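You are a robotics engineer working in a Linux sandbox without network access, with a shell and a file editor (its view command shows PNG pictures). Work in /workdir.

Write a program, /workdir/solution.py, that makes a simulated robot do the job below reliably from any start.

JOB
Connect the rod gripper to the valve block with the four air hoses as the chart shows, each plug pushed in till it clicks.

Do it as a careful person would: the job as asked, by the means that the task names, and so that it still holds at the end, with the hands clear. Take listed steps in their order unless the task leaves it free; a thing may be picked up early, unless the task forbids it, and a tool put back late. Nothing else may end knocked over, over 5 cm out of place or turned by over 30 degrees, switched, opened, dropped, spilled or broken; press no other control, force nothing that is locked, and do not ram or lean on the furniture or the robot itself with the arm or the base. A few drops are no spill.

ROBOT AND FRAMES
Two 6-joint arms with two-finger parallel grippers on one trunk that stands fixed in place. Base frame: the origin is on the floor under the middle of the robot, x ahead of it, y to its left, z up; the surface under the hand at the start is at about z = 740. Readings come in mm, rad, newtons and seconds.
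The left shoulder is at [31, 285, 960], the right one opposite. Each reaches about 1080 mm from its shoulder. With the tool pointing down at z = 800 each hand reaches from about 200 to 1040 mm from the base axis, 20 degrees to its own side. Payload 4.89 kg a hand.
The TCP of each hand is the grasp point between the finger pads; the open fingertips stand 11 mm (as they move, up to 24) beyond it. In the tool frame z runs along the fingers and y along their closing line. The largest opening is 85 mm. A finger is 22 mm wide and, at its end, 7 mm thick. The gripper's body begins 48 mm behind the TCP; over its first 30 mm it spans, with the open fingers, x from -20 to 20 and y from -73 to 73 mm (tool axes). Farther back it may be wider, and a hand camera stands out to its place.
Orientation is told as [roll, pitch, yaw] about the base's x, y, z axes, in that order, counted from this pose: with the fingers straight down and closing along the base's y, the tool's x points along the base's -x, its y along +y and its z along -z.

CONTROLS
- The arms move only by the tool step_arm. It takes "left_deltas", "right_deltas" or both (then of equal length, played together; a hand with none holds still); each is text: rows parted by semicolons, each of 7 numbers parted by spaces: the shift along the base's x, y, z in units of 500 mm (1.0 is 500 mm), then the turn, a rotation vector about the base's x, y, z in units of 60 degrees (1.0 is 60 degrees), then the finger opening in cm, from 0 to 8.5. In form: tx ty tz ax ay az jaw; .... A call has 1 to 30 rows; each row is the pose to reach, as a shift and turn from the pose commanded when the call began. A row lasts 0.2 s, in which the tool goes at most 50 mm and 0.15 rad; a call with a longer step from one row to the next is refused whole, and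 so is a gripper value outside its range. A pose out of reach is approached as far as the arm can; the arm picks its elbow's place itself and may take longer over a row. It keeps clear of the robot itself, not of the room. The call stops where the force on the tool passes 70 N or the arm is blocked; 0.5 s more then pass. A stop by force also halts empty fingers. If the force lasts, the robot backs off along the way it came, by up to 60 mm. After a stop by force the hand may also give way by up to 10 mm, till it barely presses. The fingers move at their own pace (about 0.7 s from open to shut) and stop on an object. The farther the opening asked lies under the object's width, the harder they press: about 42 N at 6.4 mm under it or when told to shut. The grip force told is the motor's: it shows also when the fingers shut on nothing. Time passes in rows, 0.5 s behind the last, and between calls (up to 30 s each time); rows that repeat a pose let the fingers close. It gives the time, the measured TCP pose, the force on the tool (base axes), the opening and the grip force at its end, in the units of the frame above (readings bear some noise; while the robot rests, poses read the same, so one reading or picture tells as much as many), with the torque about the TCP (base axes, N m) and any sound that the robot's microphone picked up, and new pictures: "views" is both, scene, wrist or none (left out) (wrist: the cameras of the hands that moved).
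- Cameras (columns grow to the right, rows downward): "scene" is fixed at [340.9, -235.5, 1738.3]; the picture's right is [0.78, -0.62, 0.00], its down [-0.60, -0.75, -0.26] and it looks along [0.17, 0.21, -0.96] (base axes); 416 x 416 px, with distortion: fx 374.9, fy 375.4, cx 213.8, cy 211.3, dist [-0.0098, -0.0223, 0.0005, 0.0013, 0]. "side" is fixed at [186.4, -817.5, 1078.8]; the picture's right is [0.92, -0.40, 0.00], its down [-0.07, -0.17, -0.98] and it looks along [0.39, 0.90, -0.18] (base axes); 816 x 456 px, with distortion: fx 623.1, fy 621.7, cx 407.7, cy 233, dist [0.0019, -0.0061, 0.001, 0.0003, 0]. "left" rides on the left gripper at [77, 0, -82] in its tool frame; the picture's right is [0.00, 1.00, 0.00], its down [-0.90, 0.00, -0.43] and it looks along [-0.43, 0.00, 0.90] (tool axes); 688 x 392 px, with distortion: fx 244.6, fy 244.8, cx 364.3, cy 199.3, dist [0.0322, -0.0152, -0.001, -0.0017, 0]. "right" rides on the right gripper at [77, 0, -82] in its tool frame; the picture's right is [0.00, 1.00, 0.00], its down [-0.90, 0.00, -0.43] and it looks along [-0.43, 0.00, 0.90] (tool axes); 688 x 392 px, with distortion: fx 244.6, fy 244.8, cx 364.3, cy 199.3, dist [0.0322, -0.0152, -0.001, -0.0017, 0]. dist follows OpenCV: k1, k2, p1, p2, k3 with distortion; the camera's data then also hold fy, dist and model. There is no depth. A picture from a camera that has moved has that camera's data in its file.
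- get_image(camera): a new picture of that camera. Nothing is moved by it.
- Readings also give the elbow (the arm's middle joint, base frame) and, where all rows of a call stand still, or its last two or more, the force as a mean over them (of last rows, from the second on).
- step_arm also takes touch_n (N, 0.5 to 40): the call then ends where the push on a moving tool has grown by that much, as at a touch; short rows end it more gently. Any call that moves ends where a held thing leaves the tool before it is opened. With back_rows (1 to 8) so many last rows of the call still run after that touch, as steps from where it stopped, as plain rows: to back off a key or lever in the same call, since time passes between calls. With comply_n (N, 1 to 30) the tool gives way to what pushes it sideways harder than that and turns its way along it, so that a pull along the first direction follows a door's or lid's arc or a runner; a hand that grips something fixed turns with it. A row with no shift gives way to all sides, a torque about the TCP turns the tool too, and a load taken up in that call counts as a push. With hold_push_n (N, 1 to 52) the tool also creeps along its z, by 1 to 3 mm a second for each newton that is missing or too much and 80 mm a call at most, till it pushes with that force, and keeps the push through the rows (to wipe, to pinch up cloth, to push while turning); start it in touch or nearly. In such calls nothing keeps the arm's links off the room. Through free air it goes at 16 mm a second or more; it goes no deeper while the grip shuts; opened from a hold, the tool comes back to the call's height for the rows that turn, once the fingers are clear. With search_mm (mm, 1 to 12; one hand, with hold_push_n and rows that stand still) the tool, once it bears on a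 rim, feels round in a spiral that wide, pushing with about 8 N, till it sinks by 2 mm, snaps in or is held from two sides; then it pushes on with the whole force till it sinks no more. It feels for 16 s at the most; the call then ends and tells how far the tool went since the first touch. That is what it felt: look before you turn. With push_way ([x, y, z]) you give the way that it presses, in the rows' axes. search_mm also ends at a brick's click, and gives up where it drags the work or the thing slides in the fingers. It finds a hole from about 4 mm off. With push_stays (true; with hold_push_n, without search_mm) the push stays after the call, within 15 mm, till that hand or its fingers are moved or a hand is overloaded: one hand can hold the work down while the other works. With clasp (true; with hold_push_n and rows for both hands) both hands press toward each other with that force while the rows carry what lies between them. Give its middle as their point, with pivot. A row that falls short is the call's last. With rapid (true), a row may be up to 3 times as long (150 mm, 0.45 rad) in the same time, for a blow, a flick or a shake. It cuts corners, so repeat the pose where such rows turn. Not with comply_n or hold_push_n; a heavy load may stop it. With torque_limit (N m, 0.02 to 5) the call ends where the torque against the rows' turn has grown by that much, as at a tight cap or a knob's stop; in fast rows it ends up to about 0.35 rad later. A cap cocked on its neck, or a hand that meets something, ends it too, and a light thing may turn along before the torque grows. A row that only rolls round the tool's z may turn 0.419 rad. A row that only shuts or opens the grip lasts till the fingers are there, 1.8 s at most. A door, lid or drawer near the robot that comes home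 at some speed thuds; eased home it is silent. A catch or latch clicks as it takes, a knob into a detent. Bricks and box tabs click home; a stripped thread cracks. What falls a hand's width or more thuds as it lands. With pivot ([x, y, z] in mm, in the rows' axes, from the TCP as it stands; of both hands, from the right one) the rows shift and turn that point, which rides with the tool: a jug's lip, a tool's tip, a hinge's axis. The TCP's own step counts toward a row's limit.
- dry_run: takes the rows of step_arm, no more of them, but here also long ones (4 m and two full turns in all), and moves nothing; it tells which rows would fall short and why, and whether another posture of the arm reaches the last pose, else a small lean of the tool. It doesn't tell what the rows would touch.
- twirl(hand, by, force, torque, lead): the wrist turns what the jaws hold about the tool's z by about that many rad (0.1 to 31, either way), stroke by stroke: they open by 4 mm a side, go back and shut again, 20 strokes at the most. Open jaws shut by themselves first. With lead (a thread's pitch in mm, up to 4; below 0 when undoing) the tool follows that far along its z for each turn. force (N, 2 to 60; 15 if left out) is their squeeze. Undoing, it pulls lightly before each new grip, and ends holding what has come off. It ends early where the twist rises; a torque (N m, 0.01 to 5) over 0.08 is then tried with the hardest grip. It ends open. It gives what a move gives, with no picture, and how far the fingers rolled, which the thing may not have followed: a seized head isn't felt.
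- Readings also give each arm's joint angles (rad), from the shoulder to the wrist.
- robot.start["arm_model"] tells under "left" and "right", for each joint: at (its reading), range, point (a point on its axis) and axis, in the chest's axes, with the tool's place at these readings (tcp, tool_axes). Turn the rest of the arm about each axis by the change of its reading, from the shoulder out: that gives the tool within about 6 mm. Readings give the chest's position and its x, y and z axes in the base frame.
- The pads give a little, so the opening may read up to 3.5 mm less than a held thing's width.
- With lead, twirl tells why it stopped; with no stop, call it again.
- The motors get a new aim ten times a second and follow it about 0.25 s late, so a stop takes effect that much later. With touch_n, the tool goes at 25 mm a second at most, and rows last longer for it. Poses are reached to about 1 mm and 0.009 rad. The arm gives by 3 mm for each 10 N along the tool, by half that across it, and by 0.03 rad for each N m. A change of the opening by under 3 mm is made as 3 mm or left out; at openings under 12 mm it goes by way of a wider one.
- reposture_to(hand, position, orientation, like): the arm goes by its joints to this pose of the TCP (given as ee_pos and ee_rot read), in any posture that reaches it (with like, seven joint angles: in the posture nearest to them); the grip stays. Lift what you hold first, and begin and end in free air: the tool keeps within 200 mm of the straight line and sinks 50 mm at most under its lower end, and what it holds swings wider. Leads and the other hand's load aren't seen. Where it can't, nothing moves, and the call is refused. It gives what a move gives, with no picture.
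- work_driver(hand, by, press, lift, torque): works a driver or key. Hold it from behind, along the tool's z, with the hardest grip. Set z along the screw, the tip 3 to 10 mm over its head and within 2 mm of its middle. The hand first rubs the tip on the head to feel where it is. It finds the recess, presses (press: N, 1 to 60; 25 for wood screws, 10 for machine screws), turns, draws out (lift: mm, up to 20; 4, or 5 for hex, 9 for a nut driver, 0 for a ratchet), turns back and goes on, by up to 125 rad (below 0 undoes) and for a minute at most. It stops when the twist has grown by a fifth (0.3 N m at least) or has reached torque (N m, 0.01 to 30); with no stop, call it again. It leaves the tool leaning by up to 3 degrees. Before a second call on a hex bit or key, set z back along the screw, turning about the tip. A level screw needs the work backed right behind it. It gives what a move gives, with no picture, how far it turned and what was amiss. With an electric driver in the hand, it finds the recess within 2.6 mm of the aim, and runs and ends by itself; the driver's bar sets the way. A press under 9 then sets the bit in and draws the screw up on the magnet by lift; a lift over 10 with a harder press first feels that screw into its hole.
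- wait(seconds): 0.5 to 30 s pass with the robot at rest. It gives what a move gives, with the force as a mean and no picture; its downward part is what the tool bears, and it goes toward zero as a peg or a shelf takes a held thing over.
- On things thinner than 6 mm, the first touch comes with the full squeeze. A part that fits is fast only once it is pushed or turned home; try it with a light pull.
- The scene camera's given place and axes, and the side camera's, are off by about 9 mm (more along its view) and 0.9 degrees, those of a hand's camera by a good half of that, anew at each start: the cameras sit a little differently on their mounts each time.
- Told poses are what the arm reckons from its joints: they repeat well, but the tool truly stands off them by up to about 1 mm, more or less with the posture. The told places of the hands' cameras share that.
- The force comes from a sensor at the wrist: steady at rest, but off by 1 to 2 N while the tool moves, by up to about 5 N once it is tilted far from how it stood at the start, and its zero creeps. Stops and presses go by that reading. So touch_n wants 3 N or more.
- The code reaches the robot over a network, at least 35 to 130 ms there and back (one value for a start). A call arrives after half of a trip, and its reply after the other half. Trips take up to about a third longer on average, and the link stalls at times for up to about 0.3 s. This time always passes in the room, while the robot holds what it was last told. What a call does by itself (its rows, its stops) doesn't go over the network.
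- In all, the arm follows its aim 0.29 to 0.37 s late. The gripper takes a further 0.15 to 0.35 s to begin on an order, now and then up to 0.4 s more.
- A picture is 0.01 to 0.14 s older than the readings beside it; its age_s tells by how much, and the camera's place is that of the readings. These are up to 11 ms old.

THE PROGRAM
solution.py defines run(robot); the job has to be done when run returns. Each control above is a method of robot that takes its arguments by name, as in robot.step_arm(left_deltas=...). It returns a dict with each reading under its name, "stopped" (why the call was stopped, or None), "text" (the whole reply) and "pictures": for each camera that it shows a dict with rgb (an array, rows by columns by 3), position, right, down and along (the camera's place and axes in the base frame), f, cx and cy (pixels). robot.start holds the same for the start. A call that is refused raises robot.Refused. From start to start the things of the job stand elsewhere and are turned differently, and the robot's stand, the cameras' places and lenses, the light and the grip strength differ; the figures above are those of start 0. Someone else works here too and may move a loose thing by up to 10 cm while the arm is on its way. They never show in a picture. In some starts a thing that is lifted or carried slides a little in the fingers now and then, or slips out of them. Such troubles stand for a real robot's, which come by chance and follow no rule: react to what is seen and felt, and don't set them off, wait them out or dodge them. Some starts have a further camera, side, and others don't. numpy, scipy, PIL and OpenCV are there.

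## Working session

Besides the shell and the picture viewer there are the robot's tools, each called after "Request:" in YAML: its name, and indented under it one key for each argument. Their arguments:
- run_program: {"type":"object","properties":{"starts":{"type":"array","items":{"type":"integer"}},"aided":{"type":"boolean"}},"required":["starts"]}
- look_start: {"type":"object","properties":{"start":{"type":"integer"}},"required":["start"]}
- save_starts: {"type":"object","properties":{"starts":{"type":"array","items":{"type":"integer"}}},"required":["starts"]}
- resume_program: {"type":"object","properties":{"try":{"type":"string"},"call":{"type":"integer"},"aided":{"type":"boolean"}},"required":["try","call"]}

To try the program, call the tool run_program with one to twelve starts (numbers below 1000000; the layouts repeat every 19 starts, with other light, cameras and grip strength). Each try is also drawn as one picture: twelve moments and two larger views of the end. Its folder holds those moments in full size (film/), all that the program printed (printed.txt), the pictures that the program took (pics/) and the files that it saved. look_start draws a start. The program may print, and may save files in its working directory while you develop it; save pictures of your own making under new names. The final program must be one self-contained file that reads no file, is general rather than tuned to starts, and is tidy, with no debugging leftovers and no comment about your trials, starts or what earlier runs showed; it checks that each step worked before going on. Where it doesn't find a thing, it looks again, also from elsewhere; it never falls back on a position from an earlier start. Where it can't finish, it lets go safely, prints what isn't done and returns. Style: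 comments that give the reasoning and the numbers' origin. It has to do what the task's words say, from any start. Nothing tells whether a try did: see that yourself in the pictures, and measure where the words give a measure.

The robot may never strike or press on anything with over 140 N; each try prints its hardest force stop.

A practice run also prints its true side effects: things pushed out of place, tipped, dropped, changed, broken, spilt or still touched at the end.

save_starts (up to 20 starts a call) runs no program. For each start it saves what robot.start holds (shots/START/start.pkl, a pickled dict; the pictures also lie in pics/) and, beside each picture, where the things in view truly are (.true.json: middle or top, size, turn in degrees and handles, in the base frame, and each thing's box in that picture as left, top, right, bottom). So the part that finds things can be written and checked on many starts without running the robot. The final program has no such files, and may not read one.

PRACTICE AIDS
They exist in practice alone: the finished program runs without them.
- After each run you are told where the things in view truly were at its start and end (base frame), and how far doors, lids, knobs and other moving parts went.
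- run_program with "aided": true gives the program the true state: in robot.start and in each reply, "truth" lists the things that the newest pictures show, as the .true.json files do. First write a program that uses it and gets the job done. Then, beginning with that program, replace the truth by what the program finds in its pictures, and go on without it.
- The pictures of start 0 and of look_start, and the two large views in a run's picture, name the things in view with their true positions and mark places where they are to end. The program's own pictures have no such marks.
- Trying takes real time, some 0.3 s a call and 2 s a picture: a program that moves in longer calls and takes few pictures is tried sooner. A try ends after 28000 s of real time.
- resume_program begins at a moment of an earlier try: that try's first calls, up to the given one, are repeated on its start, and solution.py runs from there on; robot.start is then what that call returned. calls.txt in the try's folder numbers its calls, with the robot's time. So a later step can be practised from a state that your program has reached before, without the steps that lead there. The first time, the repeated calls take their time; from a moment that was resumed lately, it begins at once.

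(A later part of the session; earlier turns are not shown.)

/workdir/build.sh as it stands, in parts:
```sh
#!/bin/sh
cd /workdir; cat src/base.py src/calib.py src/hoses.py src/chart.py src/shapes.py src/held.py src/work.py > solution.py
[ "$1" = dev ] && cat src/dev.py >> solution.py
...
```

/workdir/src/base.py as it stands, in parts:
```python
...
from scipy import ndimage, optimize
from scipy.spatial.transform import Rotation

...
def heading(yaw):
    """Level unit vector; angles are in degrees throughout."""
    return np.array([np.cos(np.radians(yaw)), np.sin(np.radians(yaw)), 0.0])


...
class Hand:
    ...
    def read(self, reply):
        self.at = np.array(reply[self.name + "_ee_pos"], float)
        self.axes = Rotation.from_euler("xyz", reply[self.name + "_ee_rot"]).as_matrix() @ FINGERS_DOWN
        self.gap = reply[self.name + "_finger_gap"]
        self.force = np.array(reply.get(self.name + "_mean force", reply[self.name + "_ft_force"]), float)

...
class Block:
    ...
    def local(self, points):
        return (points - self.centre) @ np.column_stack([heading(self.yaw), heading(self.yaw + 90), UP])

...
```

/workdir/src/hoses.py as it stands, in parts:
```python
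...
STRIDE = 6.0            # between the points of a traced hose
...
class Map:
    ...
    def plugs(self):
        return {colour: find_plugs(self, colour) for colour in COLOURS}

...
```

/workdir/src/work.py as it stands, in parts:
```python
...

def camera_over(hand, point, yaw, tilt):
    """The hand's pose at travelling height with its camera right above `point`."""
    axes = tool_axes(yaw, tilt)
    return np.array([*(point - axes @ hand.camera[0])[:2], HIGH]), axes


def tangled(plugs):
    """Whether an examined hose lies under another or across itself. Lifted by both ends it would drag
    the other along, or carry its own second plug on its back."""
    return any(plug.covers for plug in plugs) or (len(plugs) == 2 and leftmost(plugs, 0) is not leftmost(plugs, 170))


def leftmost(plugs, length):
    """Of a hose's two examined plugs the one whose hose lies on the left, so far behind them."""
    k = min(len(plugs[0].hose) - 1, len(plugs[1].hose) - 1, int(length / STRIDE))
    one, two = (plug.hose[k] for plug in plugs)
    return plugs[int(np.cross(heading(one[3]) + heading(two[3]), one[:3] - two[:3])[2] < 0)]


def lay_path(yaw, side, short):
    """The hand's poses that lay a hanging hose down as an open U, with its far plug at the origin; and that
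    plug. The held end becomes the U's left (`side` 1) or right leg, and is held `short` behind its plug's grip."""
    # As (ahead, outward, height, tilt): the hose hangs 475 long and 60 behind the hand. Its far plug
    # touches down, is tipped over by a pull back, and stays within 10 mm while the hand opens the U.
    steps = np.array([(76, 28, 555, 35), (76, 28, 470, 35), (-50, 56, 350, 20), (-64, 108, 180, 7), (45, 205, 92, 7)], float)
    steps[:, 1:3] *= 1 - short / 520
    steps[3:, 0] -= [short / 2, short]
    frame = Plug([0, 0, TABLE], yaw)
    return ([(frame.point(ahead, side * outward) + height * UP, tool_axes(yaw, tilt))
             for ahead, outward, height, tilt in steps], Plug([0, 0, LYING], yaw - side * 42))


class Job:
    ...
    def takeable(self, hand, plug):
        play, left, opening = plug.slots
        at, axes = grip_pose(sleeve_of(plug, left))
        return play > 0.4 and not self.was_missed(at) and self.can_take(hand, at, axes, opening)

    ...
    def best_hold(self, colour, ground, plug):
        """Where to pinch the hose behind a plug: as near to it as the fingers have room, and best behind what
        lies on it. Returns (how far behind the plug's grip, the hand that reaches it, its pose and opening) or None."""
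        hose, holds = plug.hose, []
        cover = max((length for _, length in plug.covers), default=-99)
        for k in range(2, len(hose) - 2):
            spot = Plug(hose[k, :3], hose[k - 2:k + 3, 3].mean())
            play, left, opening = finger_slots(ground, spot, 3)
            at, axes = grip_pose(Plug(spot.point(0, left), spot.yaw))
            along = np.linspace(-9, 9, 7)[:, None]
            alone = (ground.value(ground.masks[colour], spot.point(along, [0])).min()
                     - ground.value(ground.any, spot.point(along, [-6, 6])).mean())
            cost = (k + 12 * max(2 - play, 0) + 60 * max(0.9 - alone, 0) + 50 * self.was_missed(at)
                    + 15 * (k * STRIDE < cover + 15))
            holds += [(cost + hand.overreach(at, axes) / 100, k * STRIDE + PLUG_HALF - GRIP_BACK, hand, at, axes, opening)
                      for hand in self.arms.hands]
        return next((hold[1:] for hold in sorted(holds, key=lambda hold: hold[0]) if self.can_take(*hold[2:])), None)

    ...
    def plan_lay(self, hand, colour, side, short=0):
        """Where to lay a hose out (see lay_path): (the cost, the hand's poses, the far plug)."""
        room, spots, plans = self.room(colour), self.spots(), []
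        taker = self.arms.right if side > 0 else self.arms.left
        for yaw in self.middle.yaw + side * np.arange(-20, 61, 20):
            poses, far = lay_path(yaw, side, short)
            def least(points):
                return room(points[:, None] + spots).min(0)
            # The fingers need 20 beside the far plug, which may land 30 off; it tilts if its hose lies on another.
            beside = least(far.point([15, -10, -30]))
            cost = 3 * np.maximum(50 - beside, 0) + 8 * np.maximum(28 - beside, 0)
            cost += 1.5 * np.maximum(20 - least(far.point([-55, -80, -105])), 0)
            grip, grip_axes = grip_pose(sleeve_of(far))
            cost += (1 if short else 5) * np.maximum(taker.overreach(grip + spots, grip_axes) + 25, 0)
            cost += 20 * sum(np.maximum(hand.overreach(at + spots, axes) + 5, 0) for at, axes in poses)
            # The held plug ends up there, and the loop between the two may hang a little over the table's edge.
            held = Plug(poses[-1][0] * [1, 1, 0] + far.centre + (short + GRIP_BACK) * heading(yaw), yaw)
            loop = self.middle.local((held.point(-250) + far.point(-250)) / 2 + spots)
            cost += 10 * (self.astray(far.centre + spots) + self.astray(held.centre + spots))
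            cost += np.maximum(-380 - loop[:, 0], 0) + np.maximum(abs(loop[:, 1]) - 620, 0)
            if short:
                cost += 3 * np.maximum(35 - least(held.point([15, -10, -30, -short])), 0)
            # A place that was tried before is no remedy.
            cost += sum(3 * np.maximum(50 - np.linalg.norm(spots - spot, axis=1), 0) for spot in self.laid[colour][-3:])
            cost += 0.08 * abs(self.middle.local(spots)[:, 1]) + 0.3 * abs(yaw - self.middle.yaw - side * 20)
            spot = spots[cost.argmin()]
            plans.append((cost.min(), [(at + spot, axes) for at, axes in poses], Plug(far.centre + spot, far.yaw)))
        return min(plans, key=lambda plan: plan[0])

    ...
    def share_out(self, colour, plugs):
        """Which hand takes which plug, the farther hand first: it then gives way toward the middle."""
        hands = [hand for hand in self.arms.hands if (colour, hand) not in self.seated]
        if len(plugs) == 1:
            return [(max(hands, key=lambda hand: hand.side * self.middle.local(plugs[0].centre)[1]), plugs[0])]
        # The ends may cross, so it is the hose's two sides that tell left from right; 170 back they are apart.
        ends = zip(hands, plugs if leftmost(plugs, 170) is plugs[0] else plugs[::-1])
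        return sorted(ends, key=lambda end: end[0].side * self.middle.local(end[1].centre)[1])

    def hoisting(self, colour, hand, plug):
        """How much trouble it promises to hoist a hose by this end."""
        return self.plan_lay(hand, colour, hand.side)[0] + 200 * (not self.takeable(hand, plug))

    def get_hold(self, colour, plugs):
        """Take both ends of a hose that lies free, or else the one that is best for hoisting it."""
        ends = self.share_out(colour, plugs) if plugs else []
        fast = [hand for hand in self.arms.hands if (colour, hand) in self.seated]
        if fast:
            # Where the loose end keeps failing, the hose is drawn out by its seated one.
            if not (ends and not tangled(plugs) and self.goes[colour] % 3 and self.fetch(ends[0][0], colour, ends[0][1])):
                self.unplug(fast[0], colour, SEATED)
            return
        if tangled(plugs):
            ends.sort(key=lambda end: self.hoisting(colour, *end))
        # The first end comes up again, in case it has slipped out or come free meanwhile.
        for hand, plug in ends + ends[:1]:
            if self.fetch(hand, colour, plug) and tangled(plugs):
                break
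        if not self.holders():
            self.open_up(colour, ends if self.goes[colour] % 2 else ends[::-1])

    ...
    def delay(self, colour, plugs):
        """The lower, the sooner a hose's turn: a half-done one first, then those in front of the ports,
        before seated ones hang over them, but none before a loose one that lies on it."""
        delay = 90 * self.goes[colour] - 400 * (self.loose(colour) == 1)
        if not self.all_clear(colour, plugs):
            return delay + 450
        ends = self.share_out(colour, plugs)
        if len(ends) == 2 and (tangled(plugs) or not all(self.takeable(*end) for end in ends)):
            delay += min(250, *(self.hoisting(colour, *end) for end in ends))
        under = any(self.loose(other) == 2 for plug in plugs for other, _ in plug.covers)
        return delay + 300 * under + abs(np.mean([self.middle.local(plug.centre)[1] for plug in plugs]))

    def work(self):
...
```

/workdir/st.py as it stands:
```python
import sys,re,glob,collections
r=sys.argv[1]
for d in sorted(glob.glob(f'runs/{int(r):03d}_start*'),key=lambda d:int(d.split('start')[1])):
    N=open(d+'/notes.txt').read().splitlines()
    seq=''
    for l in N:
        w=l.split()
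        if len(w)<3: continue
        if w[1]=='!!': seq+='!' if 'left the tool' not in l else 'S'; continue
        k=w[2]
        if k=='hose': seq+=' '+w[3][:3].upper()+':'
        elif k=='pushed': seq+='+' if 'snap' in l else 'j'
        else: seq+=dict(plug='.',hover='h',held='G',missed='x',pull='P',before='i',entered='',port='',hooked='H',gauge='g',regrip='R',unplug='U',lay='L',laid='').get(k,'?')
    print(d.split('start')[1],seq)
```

View /workdir/v/a.png

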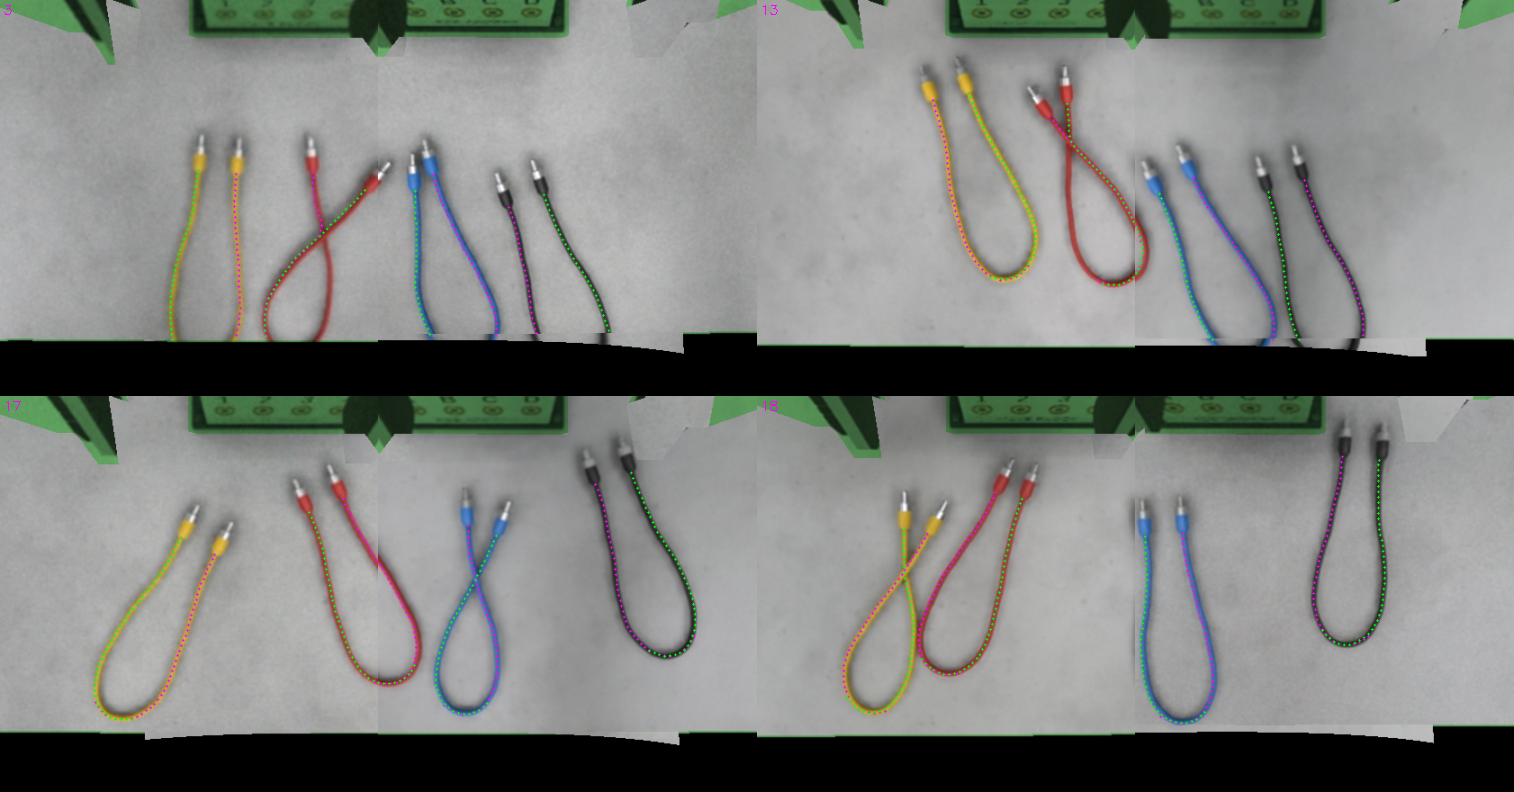

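```bash
cd /workdir && python3 - <<'EOF'
s=open('src/work.py').read()
a=s.index('def tangled(plugs):'); b=s.index('def lay_path')
s=s[:a]+'''def tangled(plugs):
    """Whether an examined hose lies under another or across itself. Lifted by both ends it would drag
    the other along, or carry its own second plug on its back."""
    legs = [plug.hose[:30, :2] for plug in plugs]
    return any(plug.covers for plug in plugs) or (len(legs) == 2 and distance.cdist(*legs).min() < STRIDE)


def leftmost(plugs):
    """Of a hose's two examined plugs the one whose leg lies on the left; 170 behind them the legs run side by side."""
    k = min(len(plugs[0].hose) - 1, len(plugs[1].hose) - 1, int(170 / STRIDE))
    one, two = (plug.hose[k] for plug in plugs)
    return plugs[int(np.cross(heading(one[3]) + heading(two[3]), one[:3] - two[:3])[2] < 0)]


'''+s[b:]
s=s.replace('''        # The ends may cross, so it is the hose's two sides that tell left from right; 170 back they are apart.
        ends = zip(hands, plugs if leftmost(plugs, 170) is plugs[0] else plugs[::-1])
''','''        ends = zip(hands, plugs if leftmost(plugs) is plugs[0] else plugs[::-1])
''')
a=s.index('    def hoisting(self'); b=s.index('    def get_hold')
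s=s[:a]+'''    def hoists(self, colour, plugs):
        """For each plug the hand that best hoists the hose by it, as (cost, hand, plug); the cheapest first."""
        costs = {hand: self.plan_lay(hand, colour, hand.side)[0] for hand in self.arms.hands}
        def option(hand, plug):
            across = max(-hand.side * self.middle.local(plug.centre)[1], 0)
            return costs[hand] + 200 * (not self.takeable(hand, plug)) + 0.1 * across, hand, plug
        return sorted((min((option(hand, plug) for hand in costs), key=cost_of) for plug in plugs), key=cost_of)

'''+s[b:]
s=s.replace('''            ends.sort(key=lambda end: self.hoisting(colour, *end))
''','''            ends = [option[1:] for option in self.hoists(colour, plugs)]
''')
s=s.replace('''min(250, *(self.hoisting(colour, *end) for end in ends))''','''min(250, self.hoists(colour, plugs)[0][0])''')
s=s.replace('''def camera_over(''','''def cost_of(option):
    return option[0]


def camera_over(''')
s=s.replace('sorted(holds, key=lambda hold: hold[0])','sorted(holds, key=cost_of)').replace('min(plans, key=lambda plan: plan[0])','min(plans, key=cost_of)')
open('src/work.py','w').write(s)
s=open('src/base.py').read()
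s=s.replace('from scipy.spatial.transform','from scipy.spatial import distance\nfrom scipy.spatial.transform')
open('src/base.py','w').write(s)
EOF
python3 off.py 0 1 2 3 4 5 6 7 8 9 10 11 12 13 14 15 16 17 18 | cut -c1-130; ./build.sh dev
```

```text
0 {'blue': 318, 'yellow': 247, 'red': 70, 'black': 659} {'blue': True, 'black': True} [('left', 10, [528.0, 78.0], -22), ('right',
1 {'blue': 374, 'yellow': 153, 'red': 323, 'black': 198} {'blue': True, 'red': True} [('left', 16, [577.0, 156.0], -22), ('right',
2 {'blue': 83, 'yellow': 172, 'red': 57, 'black': 479} {'black': True} [('left', 0, [428.0, -47.0], -22), ('right', 0, [428.0, -47
3 {'blue': 259, 'yellow': 389, 'red': 49, 'black': 158} {'red': np.True_} [('left', 11, [534.0, -37.0], -22), ('right', 16, [534.0
4 {'blue': 62, 'yellow': 167, 'red': 566, 'black': 471} {'red': True} [('left', 8, [527.0, -102.0], -22), ('right', 3, [520.0, -39
5 {'blue': 377, 'yellow': 151, 'red': 47, 'black': 527} {'blue': True, 'black': True} [('left', 0, [520.0, 3.0], -22), ('right', 1
6 {'blue': 19, 'yellow': 285, 'red': 68, 'black': 201} {} [('left', 1, [429.0, 88.0], -22), ('right', 1, [429.0, 88.0], 22)] 2.9 0
7 {'blue': 316, 'yellow': 231, 'red': 36, 'black': 231} {'blue': True} [('left', 8, [477.0, -95.0], -22), ('right', 5, [484.0, -67
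8 {'blue': 28, 'yellow': 181, 'red': 94, 'black': 63} {} [('left', 17, [484.0, -157.0], -22), ('right', 9, [372.0, 53.0], 42)] 5.0
9 {'blue': 554, 'yellow': 168, 'red': 78, 'black': 66} {'blue': True} [('left', 1, [584.0, -68.0], -22), ('right', 6, [583.0, -124
10 {'blue': 116, 'yellow': 190, 'red': 15, 'black': 201} {} [('left', 0, [428.0, 103.0], -22), ('right', 0, [428.0, 103.0], 22)] 4
11 {'blue': 55, 'yellow': 227, 'red': 112, 'black': 252} {} [('left', 6, [534.0, 19.0], -22), ('right', 1, [520.0, 82.0], 22)] 3.2
12 {'blue': 89, 'yellow': 283, 'red': 160, 'black': 187} {} [('left', 0, [578.0, 3.0], -22), ('right', 0, [578.0, 3.0], 22)] 3.3 0
13 {'blue': 37, 'yellow': 212, 'red': 106, 'black': 161} {'red': np.True_} [('left', 19, [452.0, -188.0], -62), ('right', 0, [613.
14 {'blue': 19, 'yellow': 192, 'red': 32, 'black': 152} {} [('left', 13, [380.0, -117.0], -42), ('right', 12, [485.0, -124.0], 2)]
15 {'blue': 415, 'yellow': 450, 'red': 306, 'black': 450} {'blue': True, 'red': True} [('left', 1, [499.0, 60.0], -22), ('right', 
16 {'blue': 38, 'yellow': 759, 'red': 410, 'black': 243} {'yellow': True, 'red': True} [('left', 0, [428.0, 3.0], -22), ('right', 
17 {'blue': 122, 'yellow': 190, 'red': 65, 'black': 265} {'blue': np.True_} [('left', 0, [478.0, -48.0], -22), ('right', 0, [478.0
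18 {'blue': 30, 'yellow': 243, 'red': 132, 'black': 257} {'yellow': np.True_} [('left', 0, [578.0, -97.0], -22), ('right', 0, [578
```

Request:
run_program:
  starts: [0,1,3,4,5,6,12,13,15,16,17,18]
  aided: true

```text
start 0: the program ran to its end; ended at 602 s after 331 calls; force stops 0; side effects: none; picture: runs/022_start0/film.png
truly, at the start (base frame, mm): blue air hose middle [420.0, -87.0, 745.0]; blue hose plug middle [552.0, -45.0, 747.0], turned -82.0 degrees; blue hose plug middle [553.0, -92.0, 747.0], turned -81.0 degrees; yellow air hose middle [499.0, 233.0, 743.0]; yellow hose plug middle [634.0, 217.0, 747.0], turned -106.0 degrees; yellow hose plug middle [623.0, 176.0, 747.0], turned -106.0 degrees; red air hose middle [435.0, 65.0, 743.0]; red hose plug middle [569.0, 40.0, 747.0], turned -109.0 degrees; red hose plug middle [555.0, 0.0, 747.0], turned -109.0 degrees; black air hose middle [455.0, -151.0, 745.0]; black hose plug middle [582.0, -194.0, 747.0], turned -117.0 degrees; black hose plug middle [573.0, -210.0, 747.0], turned -109.0 degrees; hose chart middle [896.0, -37.0, 928.0], turned -87.0 degrees
truly, at the end (base frame, mm): blue air hose middle [545.0, -30.0, 771.0]; blue hose plug middle [657.0, -181.0, 786.0], turned 88.0 degrees; blue hose plug middle [657.0, 118.0, 786.0], turned 91.0 degrees; yellow air hose middle [529.0, -13.0, 763.0]; yellow hose plug middle [657.0, 81.0, 786.0], turned -90.0 degrees; yellow hose plug middle [657.0, -105.0, 786.0], turned -91.0 degrees; red air hose middle [537.0, -88.0, 764.0]; red hose plug middle [657.0, 42.0, 786.0], turned -89.0 degrees; red hose plug middle [657.0, -219.0, 786.0], turned -92.0 degrees; black air hose middle [527.0, -63.0, 770.0];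 black hose plug middle [657.0, 5.0, 786.0], turned -90.0 degrees; black hose plug middle [657.0, -143.0, 786.0], turned -90.0 degrees
All four hoses are connected.

start 1: the program ran to its end; ended at 700 s after 392 calls; force stops 0; side effects: none; picture: runs/022_start1/film.png
truly, at the start (base frame, mm): blue air hose middle [461.0, -104.0, 745.0]; blue hose plug middle [597.0, -100.0, 747.0], turned -97.0 degrees; blue hose plug middle [591.0, -141.0, 747.0], turned -98.0 degrees; yellow air hose middle [409.0, 173.0, 743.0]; yellow hose plug middle [534.0, 120.0, 747.0], turned -122.0 degrees; yellow hose plug middle [512.0, 84.0, 747.0], turned -122.0 degrees; red air hose middle [455.0, -43.0, 745.0]; red hose plug middle [588.0, -8.0, 747.0], turned -84.0 degrees; red hose plug middle [589.0, -48.0, 747.0], turned -83.0 degrees; black air hose middle [380.0, -224.0, 743.0]; black hose plug middle [515.0, -229.0, 747.0], turned -101.0 degrees; black hose plug middle [507.0, -270.0, 747.0], turned -101.0 degrees; hose chart middle [890.0, 65.0, 928.0], turned -85.0 degrees
truly, at the end (base frame, mm): blue air hose middle [544.0, -31.0, 770.0]; blue hose plug middle [657.0, 118.0, 786.0], turned -89.0 degrees; blue hose plug middle [657.0, -181.0, 786.0], turned -91.0 degrees; yellow air hose middle [529.0, -14.0, 763.0]; yellow hose plug middle [657.0, 80.0, 786.0], turned -89.0 degrees; yellow hose plug middle [657.0, -105.0, 786.0], turned -91.0 degrees; red air hose middle [536.0, -90.0, 775.0]; red hose plug middle [657.0, 43.0, 786.0], turned -89.0 degrees; red hose plug middle [657.0, -219.0, 786.0], turned -91.0 degrees; black air hose middle [535.0, -49.0, 783.0]; black hose plug middle [656.0, 5.0, 785.0], turned -91.0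 degrees; black hose plug middle [657.0, -143.0, 786.0], turned -92.0 degrees; hose chart middle [890.0, 65.0, 928.0], turned -85.0 degrees
All four hoses are connected.

start 3: the program ran to its end; ended at 496 s after 297 calls; force stops 0; side effects: none; picture: runs/022_start3/film.png
truly, at the start (base frame, mm): blue air hose middle [333.0, 21.0, 743.0]; blue hose plug middle [453.0, 61.0, 747.0], turned -85.0 degrees; blue hose plug middle [471.0, 44.0, 747.0], turned -75.0 degrees; yellow air hose middle [341.0, 288.0, 743.0]; yellow hose plug middle [476.0, 298.0, 747.0], turned -95.0 degrees; yellow hose plug middle [473.0, 256.0, 747.0], turned -95.0 degrees; red air hose middle [344.0, 174.0, 745.0]; red hose plug middle [474.0, 174.0, 748.0], turned 96.0 degrees; red hose plug middle [449.0, 100.0, 747.0], turned 51.0 degrees; black air hose middle [315.0, -103.0, 743.0]; black hose plug middle [434.0, -38.0, 747.0], turned -70.0 degrees; black hose plug middle [448.0, -78.0, 747.0], turned -70.0 degrees; hose chart middle [846.0, 98.0, 928.0], turned -91.0 degrees
truly, at the end (base frame, mm): blue air hose middle [493.0, 118.0, 779.0]; blue hose plug middle [607.0, 269.0, 786.0], turned -89.0 degrees; blue hose plug middle [607.0, -31.0, 786.0], turned -91.0 degrees; yellow air hose middle [477.0, 140.0, 781.0]; yellow hose plug middle [607.0, 231.0, 786.0], turned -89.0 degrees; yellow hose plug middle [607.0, 45.0, 786.0], turned -90.0 degrees; red air hose middle [495.0, 58.0, 769.0]; red hose plug middle [607.0, 193.0, 786.0], turned 91.0 degrees; red hose plug middle [606.0, -68.0, 786.0], turned -89.0 degrees; black air hose middle [477.0, 77.0, 765.0]; black hose plug middle [607.0, 155.0, 786.0], turned -89.0 degrees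; black hose plug middle [607.0, 7.0, 786.0], turned -90.0 degrees
All four hoses are connected.

start 4: the program ran to its end; ended at 803 s after 484 calls; force stops 0; side effects: none; picture: runs/022_start4/film.png
truly, at the start (base frame, mm): blue air hose middle [413.0, -36.0, 748.0]; blue hose plug middle [552.0, -32.0, 747.0], turned -96.0 degrees; blue hose plug middle [537.0, -92.0, 747.0], turned -105.0 degrees; yellow air hose middle [392.0, 222.0, 743.0]; yellow hose plug middle [523.0, 186.0, 747.0], turned -114.0 degrees; yellow hose plug middle [505.0, 148.0, 747.0], turned -114.0 degrees; red air hose middle [404.0, -9.0, 743.0]; red hose plug middle [519.0, 63.0, 747.0], turned -65.0 degrees; red hose plug middle [522.0, 48.0, 747.0], turned -54.0 degrees; black air hose middle [476.0, -203.0, 743.0]; black hose plug middle [605.0, -242.0, 747.0], turned -115.0 degrees; black hose plug middle [587.0, -280.0, 747.0], turned -115.0 degrees; hose chart middle [825.0, -82.0, 928.0], turned -93.0 degrees
truly, at the end (base frame, mm): blue air hose middle [497.0, 10.0, 766.0]; blue hose plug middle [606.0, 168.0, 786.0], turned -88.0 degrees; blue hose plug middle [606.0, -131.0, 785.0], turned -91.0 degrees; yellow air hose middle [478.0, 37.0, 764.0]; yellow hose plug middle [607.0, 130.0, 786.0], turned -89.0 degrees; yellow hose plug middle [607.0, -55.0, 786.0], turned -91.0 degrees; red air hose middle [457.0, -63.0, 759.0]; red hose plug middle [542.0, 82.0, 750.0], turned -67.0 degrees; red hose plug middle [607.0, -169.0, 786.0], turned -91.0 degrees; black air hose middle [475.0, -206.0, 743.0]; black hose plug middle [606.0, -242.0, 747.0], turned -115.0 degrees; black hose plug middle [588.0, -280.0, 747.0], turned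 -114.0 degrees; hose chart middle [825.0, -82.0, 928.0], turned -93.0 degrees
Stopped: dev cap
Not connected: the red hose at the left block, the black hose at the left block, the black hose at the right block

start 5: the program ran to its end; ended at 526 s after 312 calls; force stops 0; side effects: none; picture: runs/022_start5/film.png
truly, at the start (base frame, mm): blue air hose middle [364.0, -127.0, 745.0]; blue hose plug middle [482.0, -53.0, 747.0], turned -66.0 degrees; blue hose plug middle [490.0, -95.0, 747.0], turned -66.0 degrees; yellow air hose middle [391.0, 166.0, 743.0]; yellow hose plug middle [527.0, 172.0, 747.0], turned -96.0 degrees; yellow hose plug middle [522.0, 130.0, 747.0], turned -96.0 degrees; red air hose middle [406.0, 17.0, 743.0]; red hose plug middle [533.0, 68.0, 747.0], turned -77.0 degrees; red hose plug middle [542.0, 27.0, 747.0], turned -77.0 degrees; black air hose middle [390.0, -206.0, 745.0]; black hose plug middle [520.0, -198.0, 747.0], turned -95.0 degrees; black hose plug middle [526.0, -233.0, 747.0], turned -94.0 degrees; hose chart middle [829.0, -58.0, 928.0], turned -88.0 degrees
truly, at the end (base frame, mm): blue air hose middle [495.0, 18.0, 777.0]; blue hose plug middle [607.0, -131.0, 786.0], turned 90.0 degrees; blue hose plug middle [607.0, 168.0, 786.0], turned 91.0 degrees; yellow air hose middle [479.0, 37.0, 764.0]; yellow hose plug middle [607.0, 131.0, 786.0], turned -89.0 degrees; yellow hose plug middle [607.0, -55.0, 786.0], turned -90.0 degrees; red air hose middle [488.0, -39.0, 764.0]; red hose plug middle [607.0, 93.0, 786.0], turned -89.0 degrees; red hose plug middle [607.0, -169.0, 786.0], turned -91.0 degrees; black air hose middle [476.0, -20.0, 767.0]; black hose plug middle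 [607.0, 55.0, 786.0], turned -90.0 degrees; black hose plug middle [607.0, -93.0, 786.0], turned -90.0 degrees; hose chart middle [829.0, -58.0, 928.0], turned -88.0 degrees
All four hoses are connected.

start 6: the program ran to its end; ended at 417 s after 267 calls; force stops 0; side effects: none; picture: runs/022_start6/film.png
truly, at the start (base frame, mm): blue air hose middle [377.0, 35.0, 743.0]; blue hose plug middle [495.0, 101.0, 747.0], turned -70.0 degrees; blue hose plug middle [509.0, 62.0, 747.0], turned -70.0 degrees; yellow air hose middle [416.0, 338.0, 743.0]; yellow hose plug middle [540.0, 393.0, 747.0], turned -75.0 degrees; yellow hose plug middle [551.0, 352.0, 747.0], turned -75.0 degrees; red air hose middle [382.0, 194.0, 743.0]; red hose plug middle [517.0, 189.0, 747.0], turned -101.0 degrees; red hose plug middle [509.0, 147.0, 747.0], turned -101.0 degrees; black air hose middle [286.0, -147.0, 743.0]; black hose plug middle [404.0, -81.0, 747.0], turned -70.0 degrees; black hose plug middle [419.0, -121.0, 747.0], turned -70.0 degrees; hose chart middle [807.0, 158.0, 928.0], turned -89.0 degrees
truly, at the end (base frame, mm): blue air hose middle [445.0, 120.0, 764.0]; blue hose plug middle [557.0, 268.0, 786.0], turned -89.0 degrees; blue hose plug middle [557.0, -31.0, 786.0], turned -91.0 degrees; yellow air hose middle [428.0, 127.0, 773.0]; yellow hose plug middle [557.0, 231.0, 786.0], turned -90.0 degrees; yellow hose plug middle [557.0, 45.0, 786.0], turned -90.0 degrees; red air hose middle [455.0, 59.0, 773.0]; red hose plug middle [557.0, -69.0, 786.0], turned -91.0 degrees; red hose plug middle [557.0, 193.0, 786.0], turned -90.0 degrees; black air hose middle [427.0, 83.0, 766.0]; black hose plug middle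 [557.0, 155.0, 786.0], turned -90.0 degrees; black hose plug middle [557.0, 7.0, 786.0], turned -90.0 degrees
All four hoses are connected.

start 12: the program ran to its end; ended at 386 s after 247 calls; force stops 0; side effects: none; picture: runs/022_start12/film.png
truly, at the start (base frame, mm): blue air hose middle [521.0, -51.0, 743.0]; blue hose plug middle [655.0, -70.0, 747.0], turned -107.0 degrees; blue hose plug middle [642.0, -110.0, 747.0], turned -107.0 degrees; yellow air hose middle [535.0, 239.0, 743.0]; yellow hose plug middle [655.0, 303.0, 747.0], turned -70.0 degrees; yellow hose plug middle [669.0, 264.0, 747.0], turned -70.0 degrees; red air hose middle [524.0, 129.0, 743.0]; red hose plug middle [649.0, 181.0, 747.0], turned -76.0 degrees; red hose plug middle [659.0, 140.0, 747.0], turned -76.0 degrees; black air hose middle [407.0, -248.0, 743.0]; black hose plug middle [517.0, -169.0, 747.0], turned -63.0 degrees; black hose plug middle [536.0, -207.0, 747.0], turned -63.0 degrees; hose chart middle [928.0, -49.0, 928.0], turned -92.0 degrees
truly, at the end (base frame, mm): blue air hose middle [595.0, 18.0, 763.0]; blue hose plug middle [707.0, 168.0, 785.0], turned -88.0 degrees; blue hose plug middle [707.0, -131.0, 786.0], turned -91.0 degrees; yellow air hose middle [578.0, 38.0, 767.0]; yellow hose plug middle [707.0, 131.0, 786.0], turned -90.0 degrees; yellow hose plug middle [707.0, -55.0, 786.0], turned -90.0 degrees; red air hose middle [588.0, -38.0, 763.0]; red hose plug middle [707.0, 93.0, 785.0], turned -90.0 degrees; red hose plug middle [707.0, -169.0, 786.0], turned -90.0 degrees; black air hose middle [577.0, -18.0, 765.0]; black hose plug middle [707.0, 55.0, 786.0], turned -89.0 degrees; black hose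 plug middle [707.0, -93.0, 786.0], turned -90.0 degrees; hose chart middle [928.0, -49.0, 928.0], turned -92.0 degrees
All four hoses are connected.

start 13: the program ran to its end; ended at 414 s after 253 calls; force stops 0; side effects: none; picture: runs/022_start13/film.png
truly, at the start (base frame, mm): blue air hose middle [437.0, -193.0, 743.0]; blue hose plug middle [549.0, -117.0, 747.0], turned -65.0 degrees; blue hose plug middle [567.0, -155.0, 747.0], turned -65.0 degrees; yellow air hose middle [532.0, 67.0, 743.0]; yellow hose plug middle [654.0, 131.0, 747.0], turned -71.0 degrees; yellow hose plug middle [663.0, 91.0, 747.0], turned -70.0 degrees; red air hose middle [522.0, -54.0, 745.0]; red hose plug middle [633.0, 6.0, 747.0], turned 125.0 degrees; red hose plug middle [652.0, -23.0, 749.0], turned 96.0 degrees; black air hose middle [432.0, -301.0, 743.0]; black hose plug middle [553.0, -241.0, 747.0], turned -73.0 degrees; black hose plug middle [565.0, -281.0, 747.0], turned -73.0 degrees
truly, at the end (base frame, mm): blue air hose middle [595.0, -82.0, 763.0]; blue hose plug middle [707.0, 68.0, 786.0], turned -88.0 degrees; blue hose plug middle [707.0, -231.0, 786.0], turned -91.0 degrees; yellow air hose middle [578.0, -63.0, 768.0]; yellow hose plug middle [707.0, 31.0, 786.0], turned -90.0 degrees; yellow hose plug middle [707.0, -155.0, 786.0], turned -90.0 degrees; red air hose middle [588.0, -138.0, 767.0]; red hose plug middle [707.0, -269.0, 786.0], turned 89.0 degrees; red hose plug middle [707.0, -8.0, 786.0], turned 91.0 degrees; black air hose middle [576.0, -121.0, 765.0]; black hose plug middle [707.0, -45.0, 786.0], turned -89.0 degrees; black hose plug middle [707.0, -193.0, 786.0], turned -90.0 degrees
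All four hoses are connected.

start 15: the program ran to its end; ended at 483 s after 280 calls; force stops 0; side effects: none; picture: runs/022_start15/film.png
truly, at the start (base frame, mm): blue air hose middle [400.0, -10.0, 746.0]; blue hose plug middle [545.0, -11.0, 749.0], turned -104.0 degrees; blue hose plug middle [503.0, -109.0, 747.0], turned -120.0 degrees; yellow air hose middle [512.0, 351.0, 743.0]; yellow hose plug middle [648.0, 363.0, 747.0], turned -94.0 degrees; yellow hose plug middle [645.0, 321.0, 747.0], turned -94.0 degrees; red air hose middle [431.0, -36.0, 745.0]; red hose plug middle [524.0, 69.0, 747.0], turned -50.0 degrees; red hose plug middle [554.0, 19.0, 747.0], turned -56.0 degrees; black air hose middle [523.0, -222.0, 743.0]; black hose plug middle [655.0, -193.0, 747.0], turned -87.0 degrees; black hose plug middle [657.0, -235.0, 747.0], turned -87.0 degrees; hose chart middle [833.0, 90.0, 928.0], turned -92.0 degrees
truly, at the end (base frame, mm): blue air hose middle [495.0, 69.0, 767.0]; blue hose plug middle [607.0, 218.0, 786.0], turned -89.0 degrees; blue hose plug middle [607.0, -81.0, 786.0], turned -91.0 degrees; yellow air hose middle [478.0, 89.0, 767.0]; yellow hose plug middle [607.0, 181.0, 786.0], turned -90.0 degrees; yellow hose plug middle [607.0, -5.0, 786.0], turned -90.0 degrees; red air hose middle [488.0, 12.0, 764.0]; red hose plug middle [607.0, 142.0, 786.0], turned -89.0 degrees; red hose plug middle [607.0, -119.0, 786.0], turned -91.0 degrees; black air hose middle [476.0, 32.0, 768.0]; black hose plug middle [607.0, 105.0, 786.0], turned -89.0 degrees; black hose plug middle [607.0, -43.0, 786.0], turned -90.0 degrees; hose chart middle [833.0, 90.0, 928.0], turned -92.0 degrees
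All four hoses are connected.

start 16: the program ran to its end; ended at 670 s after 344 calls; force stops 0; side effects: none; picture: runs/022_start16/film.png
truly, at the start (base frame, mm): blue air hose middle [357.0, -19.0, 743.0]; blue hose plug middle [492.0, -18.0, 747.0], turned -99.0 degrees; blue hose plug middle [486.0, -59.0, 747.0], turned -99.0 degrees; yellow air hose middle [441.0, 214.0, 746.0]; yellow hose plug middle [566.0, 259.0, 747.0], turned -79.0 degrees; yellow hose plug middle [574.0, 241.0, 747.0], turned -71.0 degrees; red air hose middle [359.0, 131.0, 745.0]; red hose plug middle [487.0, 123.0, 747.0], turned -107.0 degrees; red hose plug middle [492.0, 91.0, 747.0], turned -96.0 degrees; black air hose middle [382.0, -219.0, 743.0]; black hose plug middle [517.0, -223.0, 747.0], turned -101.0 degrees; black hose plug middle [510.0, -265.0, 747.0], turned -101.0 degrees; hose chart middle [807.0, -10.0, 928.0], turned -93.0 degrees
truly, at the end (base frame, mm): blue air hose middle [445.0, 20.0, 763.0]; blue hose plug middle [557.0, 168.0, 786.0], turned -88.0 degrees; blue hose plug middle [557.0, -131.0, 786.0], turned -92.0 degrees; yellow air hose middle [427.0, 39.0, 784.0]; yellow hose plug middle [557.0, 131.0, 786.0], turned -90.0 degrees; yellow hose plug middle [557.0, -55.0, 786.0], turned -90.0 degrees; red air hose middle [450.0, -48.0, 774.0]; red hose plug middle [557.0, -169.0, 786.0], turned -91.0 degrees; red hose plug middle [557.0, 92.0, 786.0], turned -89.0 degrees; black air hose middle [427.0, -17.0, 763.0]; black hose plug middle [557.0, 55.0, 786.0], turned -89.0 degrees; black hose plug middle [557.0, -93.0, 786.0], turned -91.0 degrees
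All four hoses are connected.

start 17: the program ran to its end; ended at 356 s after 240 calls; force stops 0; side effects: none; picture: runs/022_start17/film.png
truly, at the start (base frame, mm): blue air hose middle [389.0, -154.0, 745.0]; blue hose plug middle [523.0, -148.0, 747.0], turned 95.0 degrees; blue hose plug middle [510.0, -189.0, 749.0], turned 69.0 degrees; yellow air hose middle [379.0, 201.0, 743.0]; yellow hose plug middle [508.0, 159.0, 747.0], turned -117.0 degrees; yellow hose plug middle [489.0, 121.0, 747.0], turned -117.0 degrees; red air hose middle [419.0, -36.0, 743.0]; red hose plug middle [536.0, 34.0, 747.0], turned -67.0 degrees; red hose plug middle [551.0, -4.0, 747.0], turned -67.0 degrees; black air hose middle [448.0, -349.0, 743.0]; black hose plug middle [568.0, -286.0, 747.0], turned -71.0 degrees; black hose plug middle [582.0, -326.0, 747.0], turned -71.0 degrees; hose chart middle [838.0, -57.0, 928.0], turned -90.0 degrees
truly, at the end (base frame, mm): blue air hose middle [496.0, -31.0, 768.0]; blue hose plug middle [607.0, -181.0, 786.0], turned 89.0 degrees; blue hose plug middle [607.0, 119.0, 786.0], turned 91.0 degrees; yellow air hose middle [478.0, -12.0, 766.0]; yellow hose plug middle [607.0, 81.0, 786.0], turned -90.0 degrees; yellow hose plug middle [607.0, -105.0, 786.0], turned -90.0 degrees; red air hose middle [488.0, -89.0, 764.0]; red hose plug middle [607.0, 42.0, 786.0], turned -89.0 degrees; red hose plug middle [607.0, -219.0, 786.0], turned -91.0 degrees; black air hose middle [476.0, -67.0, 767.0]; black hose plug middle [607.0, 5.0, 786.0], turned -90.0 degrees; black hose plug middle [607.0, -143.0, 786.0], turned -90.0 degrees
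All four hoses are connected.

start 18: the program ran to its end; ended at 816 s after 414 calls; force stops 0; side effects: none; picture: runs/022_start18/film.png
truly, at the start (base frame, mm): blue air hose middle [478.0, -143.0, 743.0]; blue hose plug middle [610.0, -109.0, 747.0], turned -85.0 degrees; blue hose plug middle [613.0, -151.0, 747.0], turned -85.0 degrees; yellow air hose middle [490.0, 173.0, 745.0]; yellow hose plug middle [619.0, 156.0, 749.0], turned 89.0 degrees; yellow hose plug middle [611.0, 120.0, 747.0], turned 63.0 degrees; red air hose middle [530.0, 82.0, 743.0]; red hose plug middle [657.0, 45.0, 747.0], turned -116.0 degrees; red hose plug middle [651.0, 17.0, 747.0], turned -111.0 degrees; black air hose middle [564.0, -342.0, 743.0]; black hose plug middle [699.0, -333.0, 747.0], turned -95.0 degrees; black hose plug middle [696.0, -375.0, 747.0], turned -95.0 degrees; hose chart middle [960.0, -85.0, 928.0], turned -88.0 degrees
truly, at the end (base frame, mm): blue air hose middle [595.0, -85.0, 769.0]; blue hose plug middle [706.0, 68.0, 786.0], turned -88.0 degrees; blue hose plug middle [706.0, -230.0, 786.0], turned -93.0 degrees; yellow air hose middle [578.0, -61.0, 776.0]; yellow hose plug middle [707.0, -155.0, 786.0], turned 89.0 degrees; yellow hose plug middle [707.0, 30.0, 786.0], turned 91.0 degrees; red air hose middle [387.0, 155.0, 745.0]; red hose plug middle [524.0, 113.0, 747.0], turned 82.0 degrees; red hose plug middle [508.0, 185.0, 747.0], turned 116.0 degrees; black air hose middle [605.0, -99.0, 793.0]; black hose plug middle [706.0, -45.0, 785.0], turned -90.0 degrees; black hose plug middle [707.0, -193.0, 786.0], turned -91.0 degrees
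Stopped: dev cap
Not connected: the red hose at the left block, the red hose at the right block
```

```bash
cd /workdir; cp -r src src_v6; python3 st.py 22; grep -h " laid \| lay " runs/022_start*/notes.txt | cut -c1-120
```

```text
0  RED:.hG.hGgij+gi+ YEL:.hG.hGgijjjgij+gi+ BLU:.hGL.h.LL. BLU:.hG.L.hGgij+gi+ BLA:.hGL.hGgi+gij+
1  YEL:.hG.hGgi+gij+ BLA:.hG.hGgi+gi+ BLU:...PL RED:.hGLH BLU:.hG.hG.hGgi+gi+ RED:.hGL.h.L.hL RED:.hGL.hGgijjjgi+gi+
3  RED:.hGL.hGgi+gij+ BLA:.hG.h.L.hGgi+gi+ BLU:...hGLH BLU:.hGL.hGgij+gi+ YEL:.hG.hGgi+gij+
4  BLU:.hG.hGgij+gij+ YEL:.hG.hGgi+gi+ RED:...PL RED:.hG.hGgRGgRGgigigijjjL.hGgi+gRGgRGgigigijjj RED:U!L.hGgij+gRGgRGgigigi
5  RED:.hG.hGgij+gi+ YEL:.hG.hGgi+gi+ BLU:...PL BLA:...PL BLA:.hGL.hGgi+gij+ BLU:.hG.hGgi+gi+
6  BLU:.hG.hGgi+gij+ RED:.hGL.h.h.hGgi+gij+ BLA:.hG.hGgi+gij+ YEL:..hGL.hGgi+gi+
12  BLU:.hG.hGgij+gi+ RED:.hGL.hGgijj+gi+ BLA:.hG.hGgi+gi+ YEL:.hG.hGgij+gi+
13  BLU:.hG.hGgi+gi+ RED:.hGL.hGgij+gij+ BLA:.hG.hGgi+gi+ YEL:.hG.L.hGgi+gi+
15  RED:.hGL.L.hGgi+gi+ BLU:.hGL.hGgi+gij+ YEL:..hGL.hGgi+gi+ BLA:..hG.hGgi+gi+
16  BLU:.hG.hGgi+gi+ BLA:.hG.hGgi+gij+ RED:.hGL.L.L. RED:.hGL.h.hGgijj+gij+ YEL:.hGLH YEL:.hG.hGgi+gij+
17  RED:.hG.hGgi+gi+ BLU:.hGL.hGgi+gi+ YEL:.hG.hGgij+gi+ BLA:.hG.hGgi+gi+
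18  BLU:.hG.hGgi+gij+ RED:.hGLHH RED:.hGLHH YEL:.hGLHH BLA:..hGL.hGgi+gij+ YEL:.hG.hGHL.hGgi+gi+ RED:.hx...Px RED:...PxPLH RED:...PL
152 t202 lay blue right -1 0 14.80 (527.9 134.5 22 s0.00)
161 t239 laid blue (527.9 134.5 22 s0.00) [59.0, 205.0, 67.0] [21.0, 100.0, 1.0]
173 t255 lay blue right -1 0 17.68 (528.0 -271.5 22 s0.00)
182 t293 laid blue (528.0 -271.5 22 s0.00) [59.0, 204.0, 66.0] [7.0, 94.0, 0.0]
184 t296 lay blue right -1 0 18.56 (478.9 106.5 42 s0.00)
193 t338 laid blue (478.9 106.5 42 s0.00) [59.0, 204.0, 67.0] [-13.0, 63.0, 0.0]
218 t387 lay blue right -1 0 18.96 (401.9 36.5 62 s0.00)
227 t425 laid blue (401.9 36.5 62 s0.00) [57.0, 205.0, 68.0] [-38.0, 7.0, 0.0]
281 t503 lay black right -1 0 16.56 (528.0 -257.5 22 s0.00)
289 t538 laid black (528.0 -257.5 22 s0.00) [-14.0, 13.0, 0.0] [60.0, 205.0, 66.0]
142 t190 lay blue right -1 111.50 12.08 (521.4 -201.2 22 s0.00)
152 t223 laid blue (521.4 -201.2 22 s0.00) [30.0, 36.0, 0.0] [53.0, 168.0, 4.0]
170 t251 lay red left 1 0 14.80 (528.0 134.8 -22 s0.00)
259 t391 lay red right -1 0 14.04 (528.5 -222.2 22 s0.00)
268 t430 laid red (528.5 -222.2 22 s0.00) [59.0, 206.0, 67.0] [9.0, 89.0, 0.0]
280 t448 lay red right -1 0 14.72 (479.4 -159.3 42 s0.00)
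289 t491 laid red (479.4 -159.3 42 s0.00) [58.0, 206.0, 68.0] [17.0, 93.0, 0.0]
301 t509 lay red right -1 0 14.32 (584.5 -229.1 22 s0.00)
310 t549 laid red (584.5 -229.1 22 s0.00) [59.0, 205.0, 68.0] [8.0, 84.0, 0.0]
331 t583 lay red right -1 0 16.80 (402.3 -110.4 62 s0.00)
340 t621 laid red (402.3 -110.4 62 s0.00) [-25.0, 4.0, 0.0] [61.0, 205.0, 66.0]
84 t109 lay red left 1 0 12.24 (452.2 2.6 -62 s0.00)
93 t147 laid red (452.2 2.6 -62 s0.00) [61.0, 204.0, 67.0] [-6.0, 7.0, 0.0]
82 t106 lay red left 1 0 12.24 (452.0 -97.1 -62 s0.00)
91 t144 laid red (452.0 -97.1 -62 s0.00) [-29.0, -4.0, 0.0] [59.0, 205.0, 69.0]
203 t321 lay yellow right -1 0 15.36 (578.0 91.9 22 s0.00)
212 t361 laid yellow (578.0 91.9 22 s0.00) [-7.0, -7.0, 0.0] [60.0, 206.0, 67.0]
33 t37 lay red left 1 0 0.80 (506.1 59.8 -22 s0.00)
42 t60 laid red (506.1 59.8 -22 s0.00) [59.0, 204.0, 66.0] [-18.0, -1.0, 1.0]
44 t63 lay red left 1 0 4.16 (534.2 101.8 -22 s0.00)
53 t87 laid red (534.2 101.8 -22 s0.00) [60.0, 205.0, 66.0] [-13.0, -4.0, 0.0]
103 t157 lay blue right -1 0 2.36 (534.1 66.8 22 s0.00)
112 t194 laid blue (534.1 66.8 22 s0.00) [-7.0, 5.0, 0.0] [60.0, 205.0, 67.0]
167 t271 lay yellow left 1 0 12.24 (352.1 52.9 -62 s0.00)
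176 t314 laid yellow (352.1 52.9 -62 s0.00) [59.0, 205.0, 66.0] [-14.0, -5.0, 0.0]
137 t194 lay red left 1 0 13.76 (428.2 -172.3 -22 s0.00)
146 t234 laid red (428.2 -172.3 -22 s0.00) [-1.0, 80.0, 0.0] [60.0, 205.0, 66.0]
151 t241 lay red left 1 0 13.20 (484.2 -165.2 -22 s0.00)
160 t283 laid red (484.2 -165.2 -22 s0.00) [22.0, 69.0, 15.0] [60.0, 205.0, 66.0]
162 t286 lay red left 1 0 15.84 (379.1 -123.3 -42 s0.00)
171 t325 laid red (379.1 -123.3 -42 s0.00) [-11.0, 79.0, 1.0] [60.0, 205.0, 66.0]
195 t370 lay red left 1 0 17.92 (302.1 -74.4 -62 s0.00)
204 t412 laid red (302.1 -74.4 -62 s0.00) [-18.0, 81.0, 0.0] [58.0, 206.0, 67.0]
275 t526 lay yellow left 1 0 14.32 (428.2 -179.3 -22 s0.00)
85 t106 lay blue right -1 0 2.68 (534.1 -47.4 22 s0.00)
94 t143 laid blue (534.1 -47.4 22 s0.00) [60.0, 205.0, 67.0] [1.0, 1.0, 0.0]
83 t108 lay red left 1 0 12.24 (451.6 -97.3 -62 s0.00)
106 t182 lay red left 1 0 15.12 (479.6 -139.4 -62 s0.00)
129 t256 lay yellow left 1 0 18.48 (451.6 -181.3 -62 s0.00)
154 t329 lay black right -1 0 11.52 (577.6 -244.4 22 s0.00)
163 t366 laid black (577.6 -244.4 22 s0.00) [-13.0, 7.0, 0.0] [60.0, 205.0, 66.0]
234 t480 lay yellow right -1 0 12.08 (577.6 -251.4 22 s0.00)
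244 t520 laid yellow (577.6 -251.4 22 s0.00) [61.0, 206.0, 67.0] [-20.0, 3.0, 0.0]
369 t705 lay red right 1 33.50 14.88 (633.6 -286.4 -22 s0.00)
401 t766 lay red right 1 21.50 15.92 (577.7 98.6 -22 s0.00)
31 t36 lay red left 1 0 0.80 (506.1 109.8 -22 s0.00)
40 t59 laid red (506.1 109.8 -22 s0.00) [60.0, 205.0, 67.0] [2.0, 84.0, 0.0]
103 t146 lay black left 1 0 13.92 (352.1 123.8 -62 s0.00)
112 t185 laid black (352.1 123.8 -62 s0.00) [59.0, 205.0, 66.0] [-18.0, 4.0, 0.0]
169 t267 lay blue right -1 0 15.04 (352.1 137.8 62 s0.00)
191 t308 lay blue right -1 0 16.56 (478.1 -107.2 22 s0.00)
200 t345 laid blue (478.1 -107.2 22 s0.00) [-9.0, 14.0, 0.0] [59.0, 205.0, 67.0]
143 t201 lay red left 1 27.50 15.36 (478.0 191.9 -22 s0.00)
153 t240 laid red (478.0 191.9 -22 s0.00) [61.0, 194.0, 61.0] [51.0, 35.0, 0.0]
254 t415 lay red right -1 0 15.12 (351.7 -38.9 62 s0.00)
264 t454 laid red (351.7 -38.9 62 s0.00) [4.0, -30.0, 2.0] [61.0, 205.0, 66.0]
372 t616 lay red right -1 0 18.48 (379.6 -81.0 62 s0.00)
383 t657 laid red (379.6 -81.0 62 s0.00) [5.0, -30.0, 2.0] [60.0, 205.0, 67.0]
147 t193 lay blue right -1 69.50 23.28 (478.3 -291.4 22 s0.00)
157 t231 laid blue (478.3 -291.4 22 s0.00) [51.0, 168.0, 16.0] [16.0, 44.0, 0.0]
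181 t277 lay black right 1 171.50 23.68 (471.3 -221.4 -42 s0.00)
191 t309 laid black (471.3 -221.4 -42 s0.00) [42.0, 67.0, 0.0] [30.0, 43.0, 0.0]
208 t335 lay black right -1 0 15.12 (352.3 -39.3 62 s0.00)
217 t373 laid black (352.3 -39.3 62 s0.00) [-17.0, -0.0, 0.0] [59.0, 204.0, 66.0]
85 t106 lay red left 1 0 12.88 (330.5 88.2 -62 s0.00)
94 t143 laid red (330.5 88.2 -62 s0.00) [-15.0, 75.0, 0.0] [59.0, 205.0, 66.0]
214 t318 lay yellow left 1 0 14.48 (428.5 -79.8 -22 s0.00)
224 t362 laid yellow (428.5 -79.8 -22 s0.00) [59.0, 206.0, 66.0] [-12.0, 9.0, 0.0]
```

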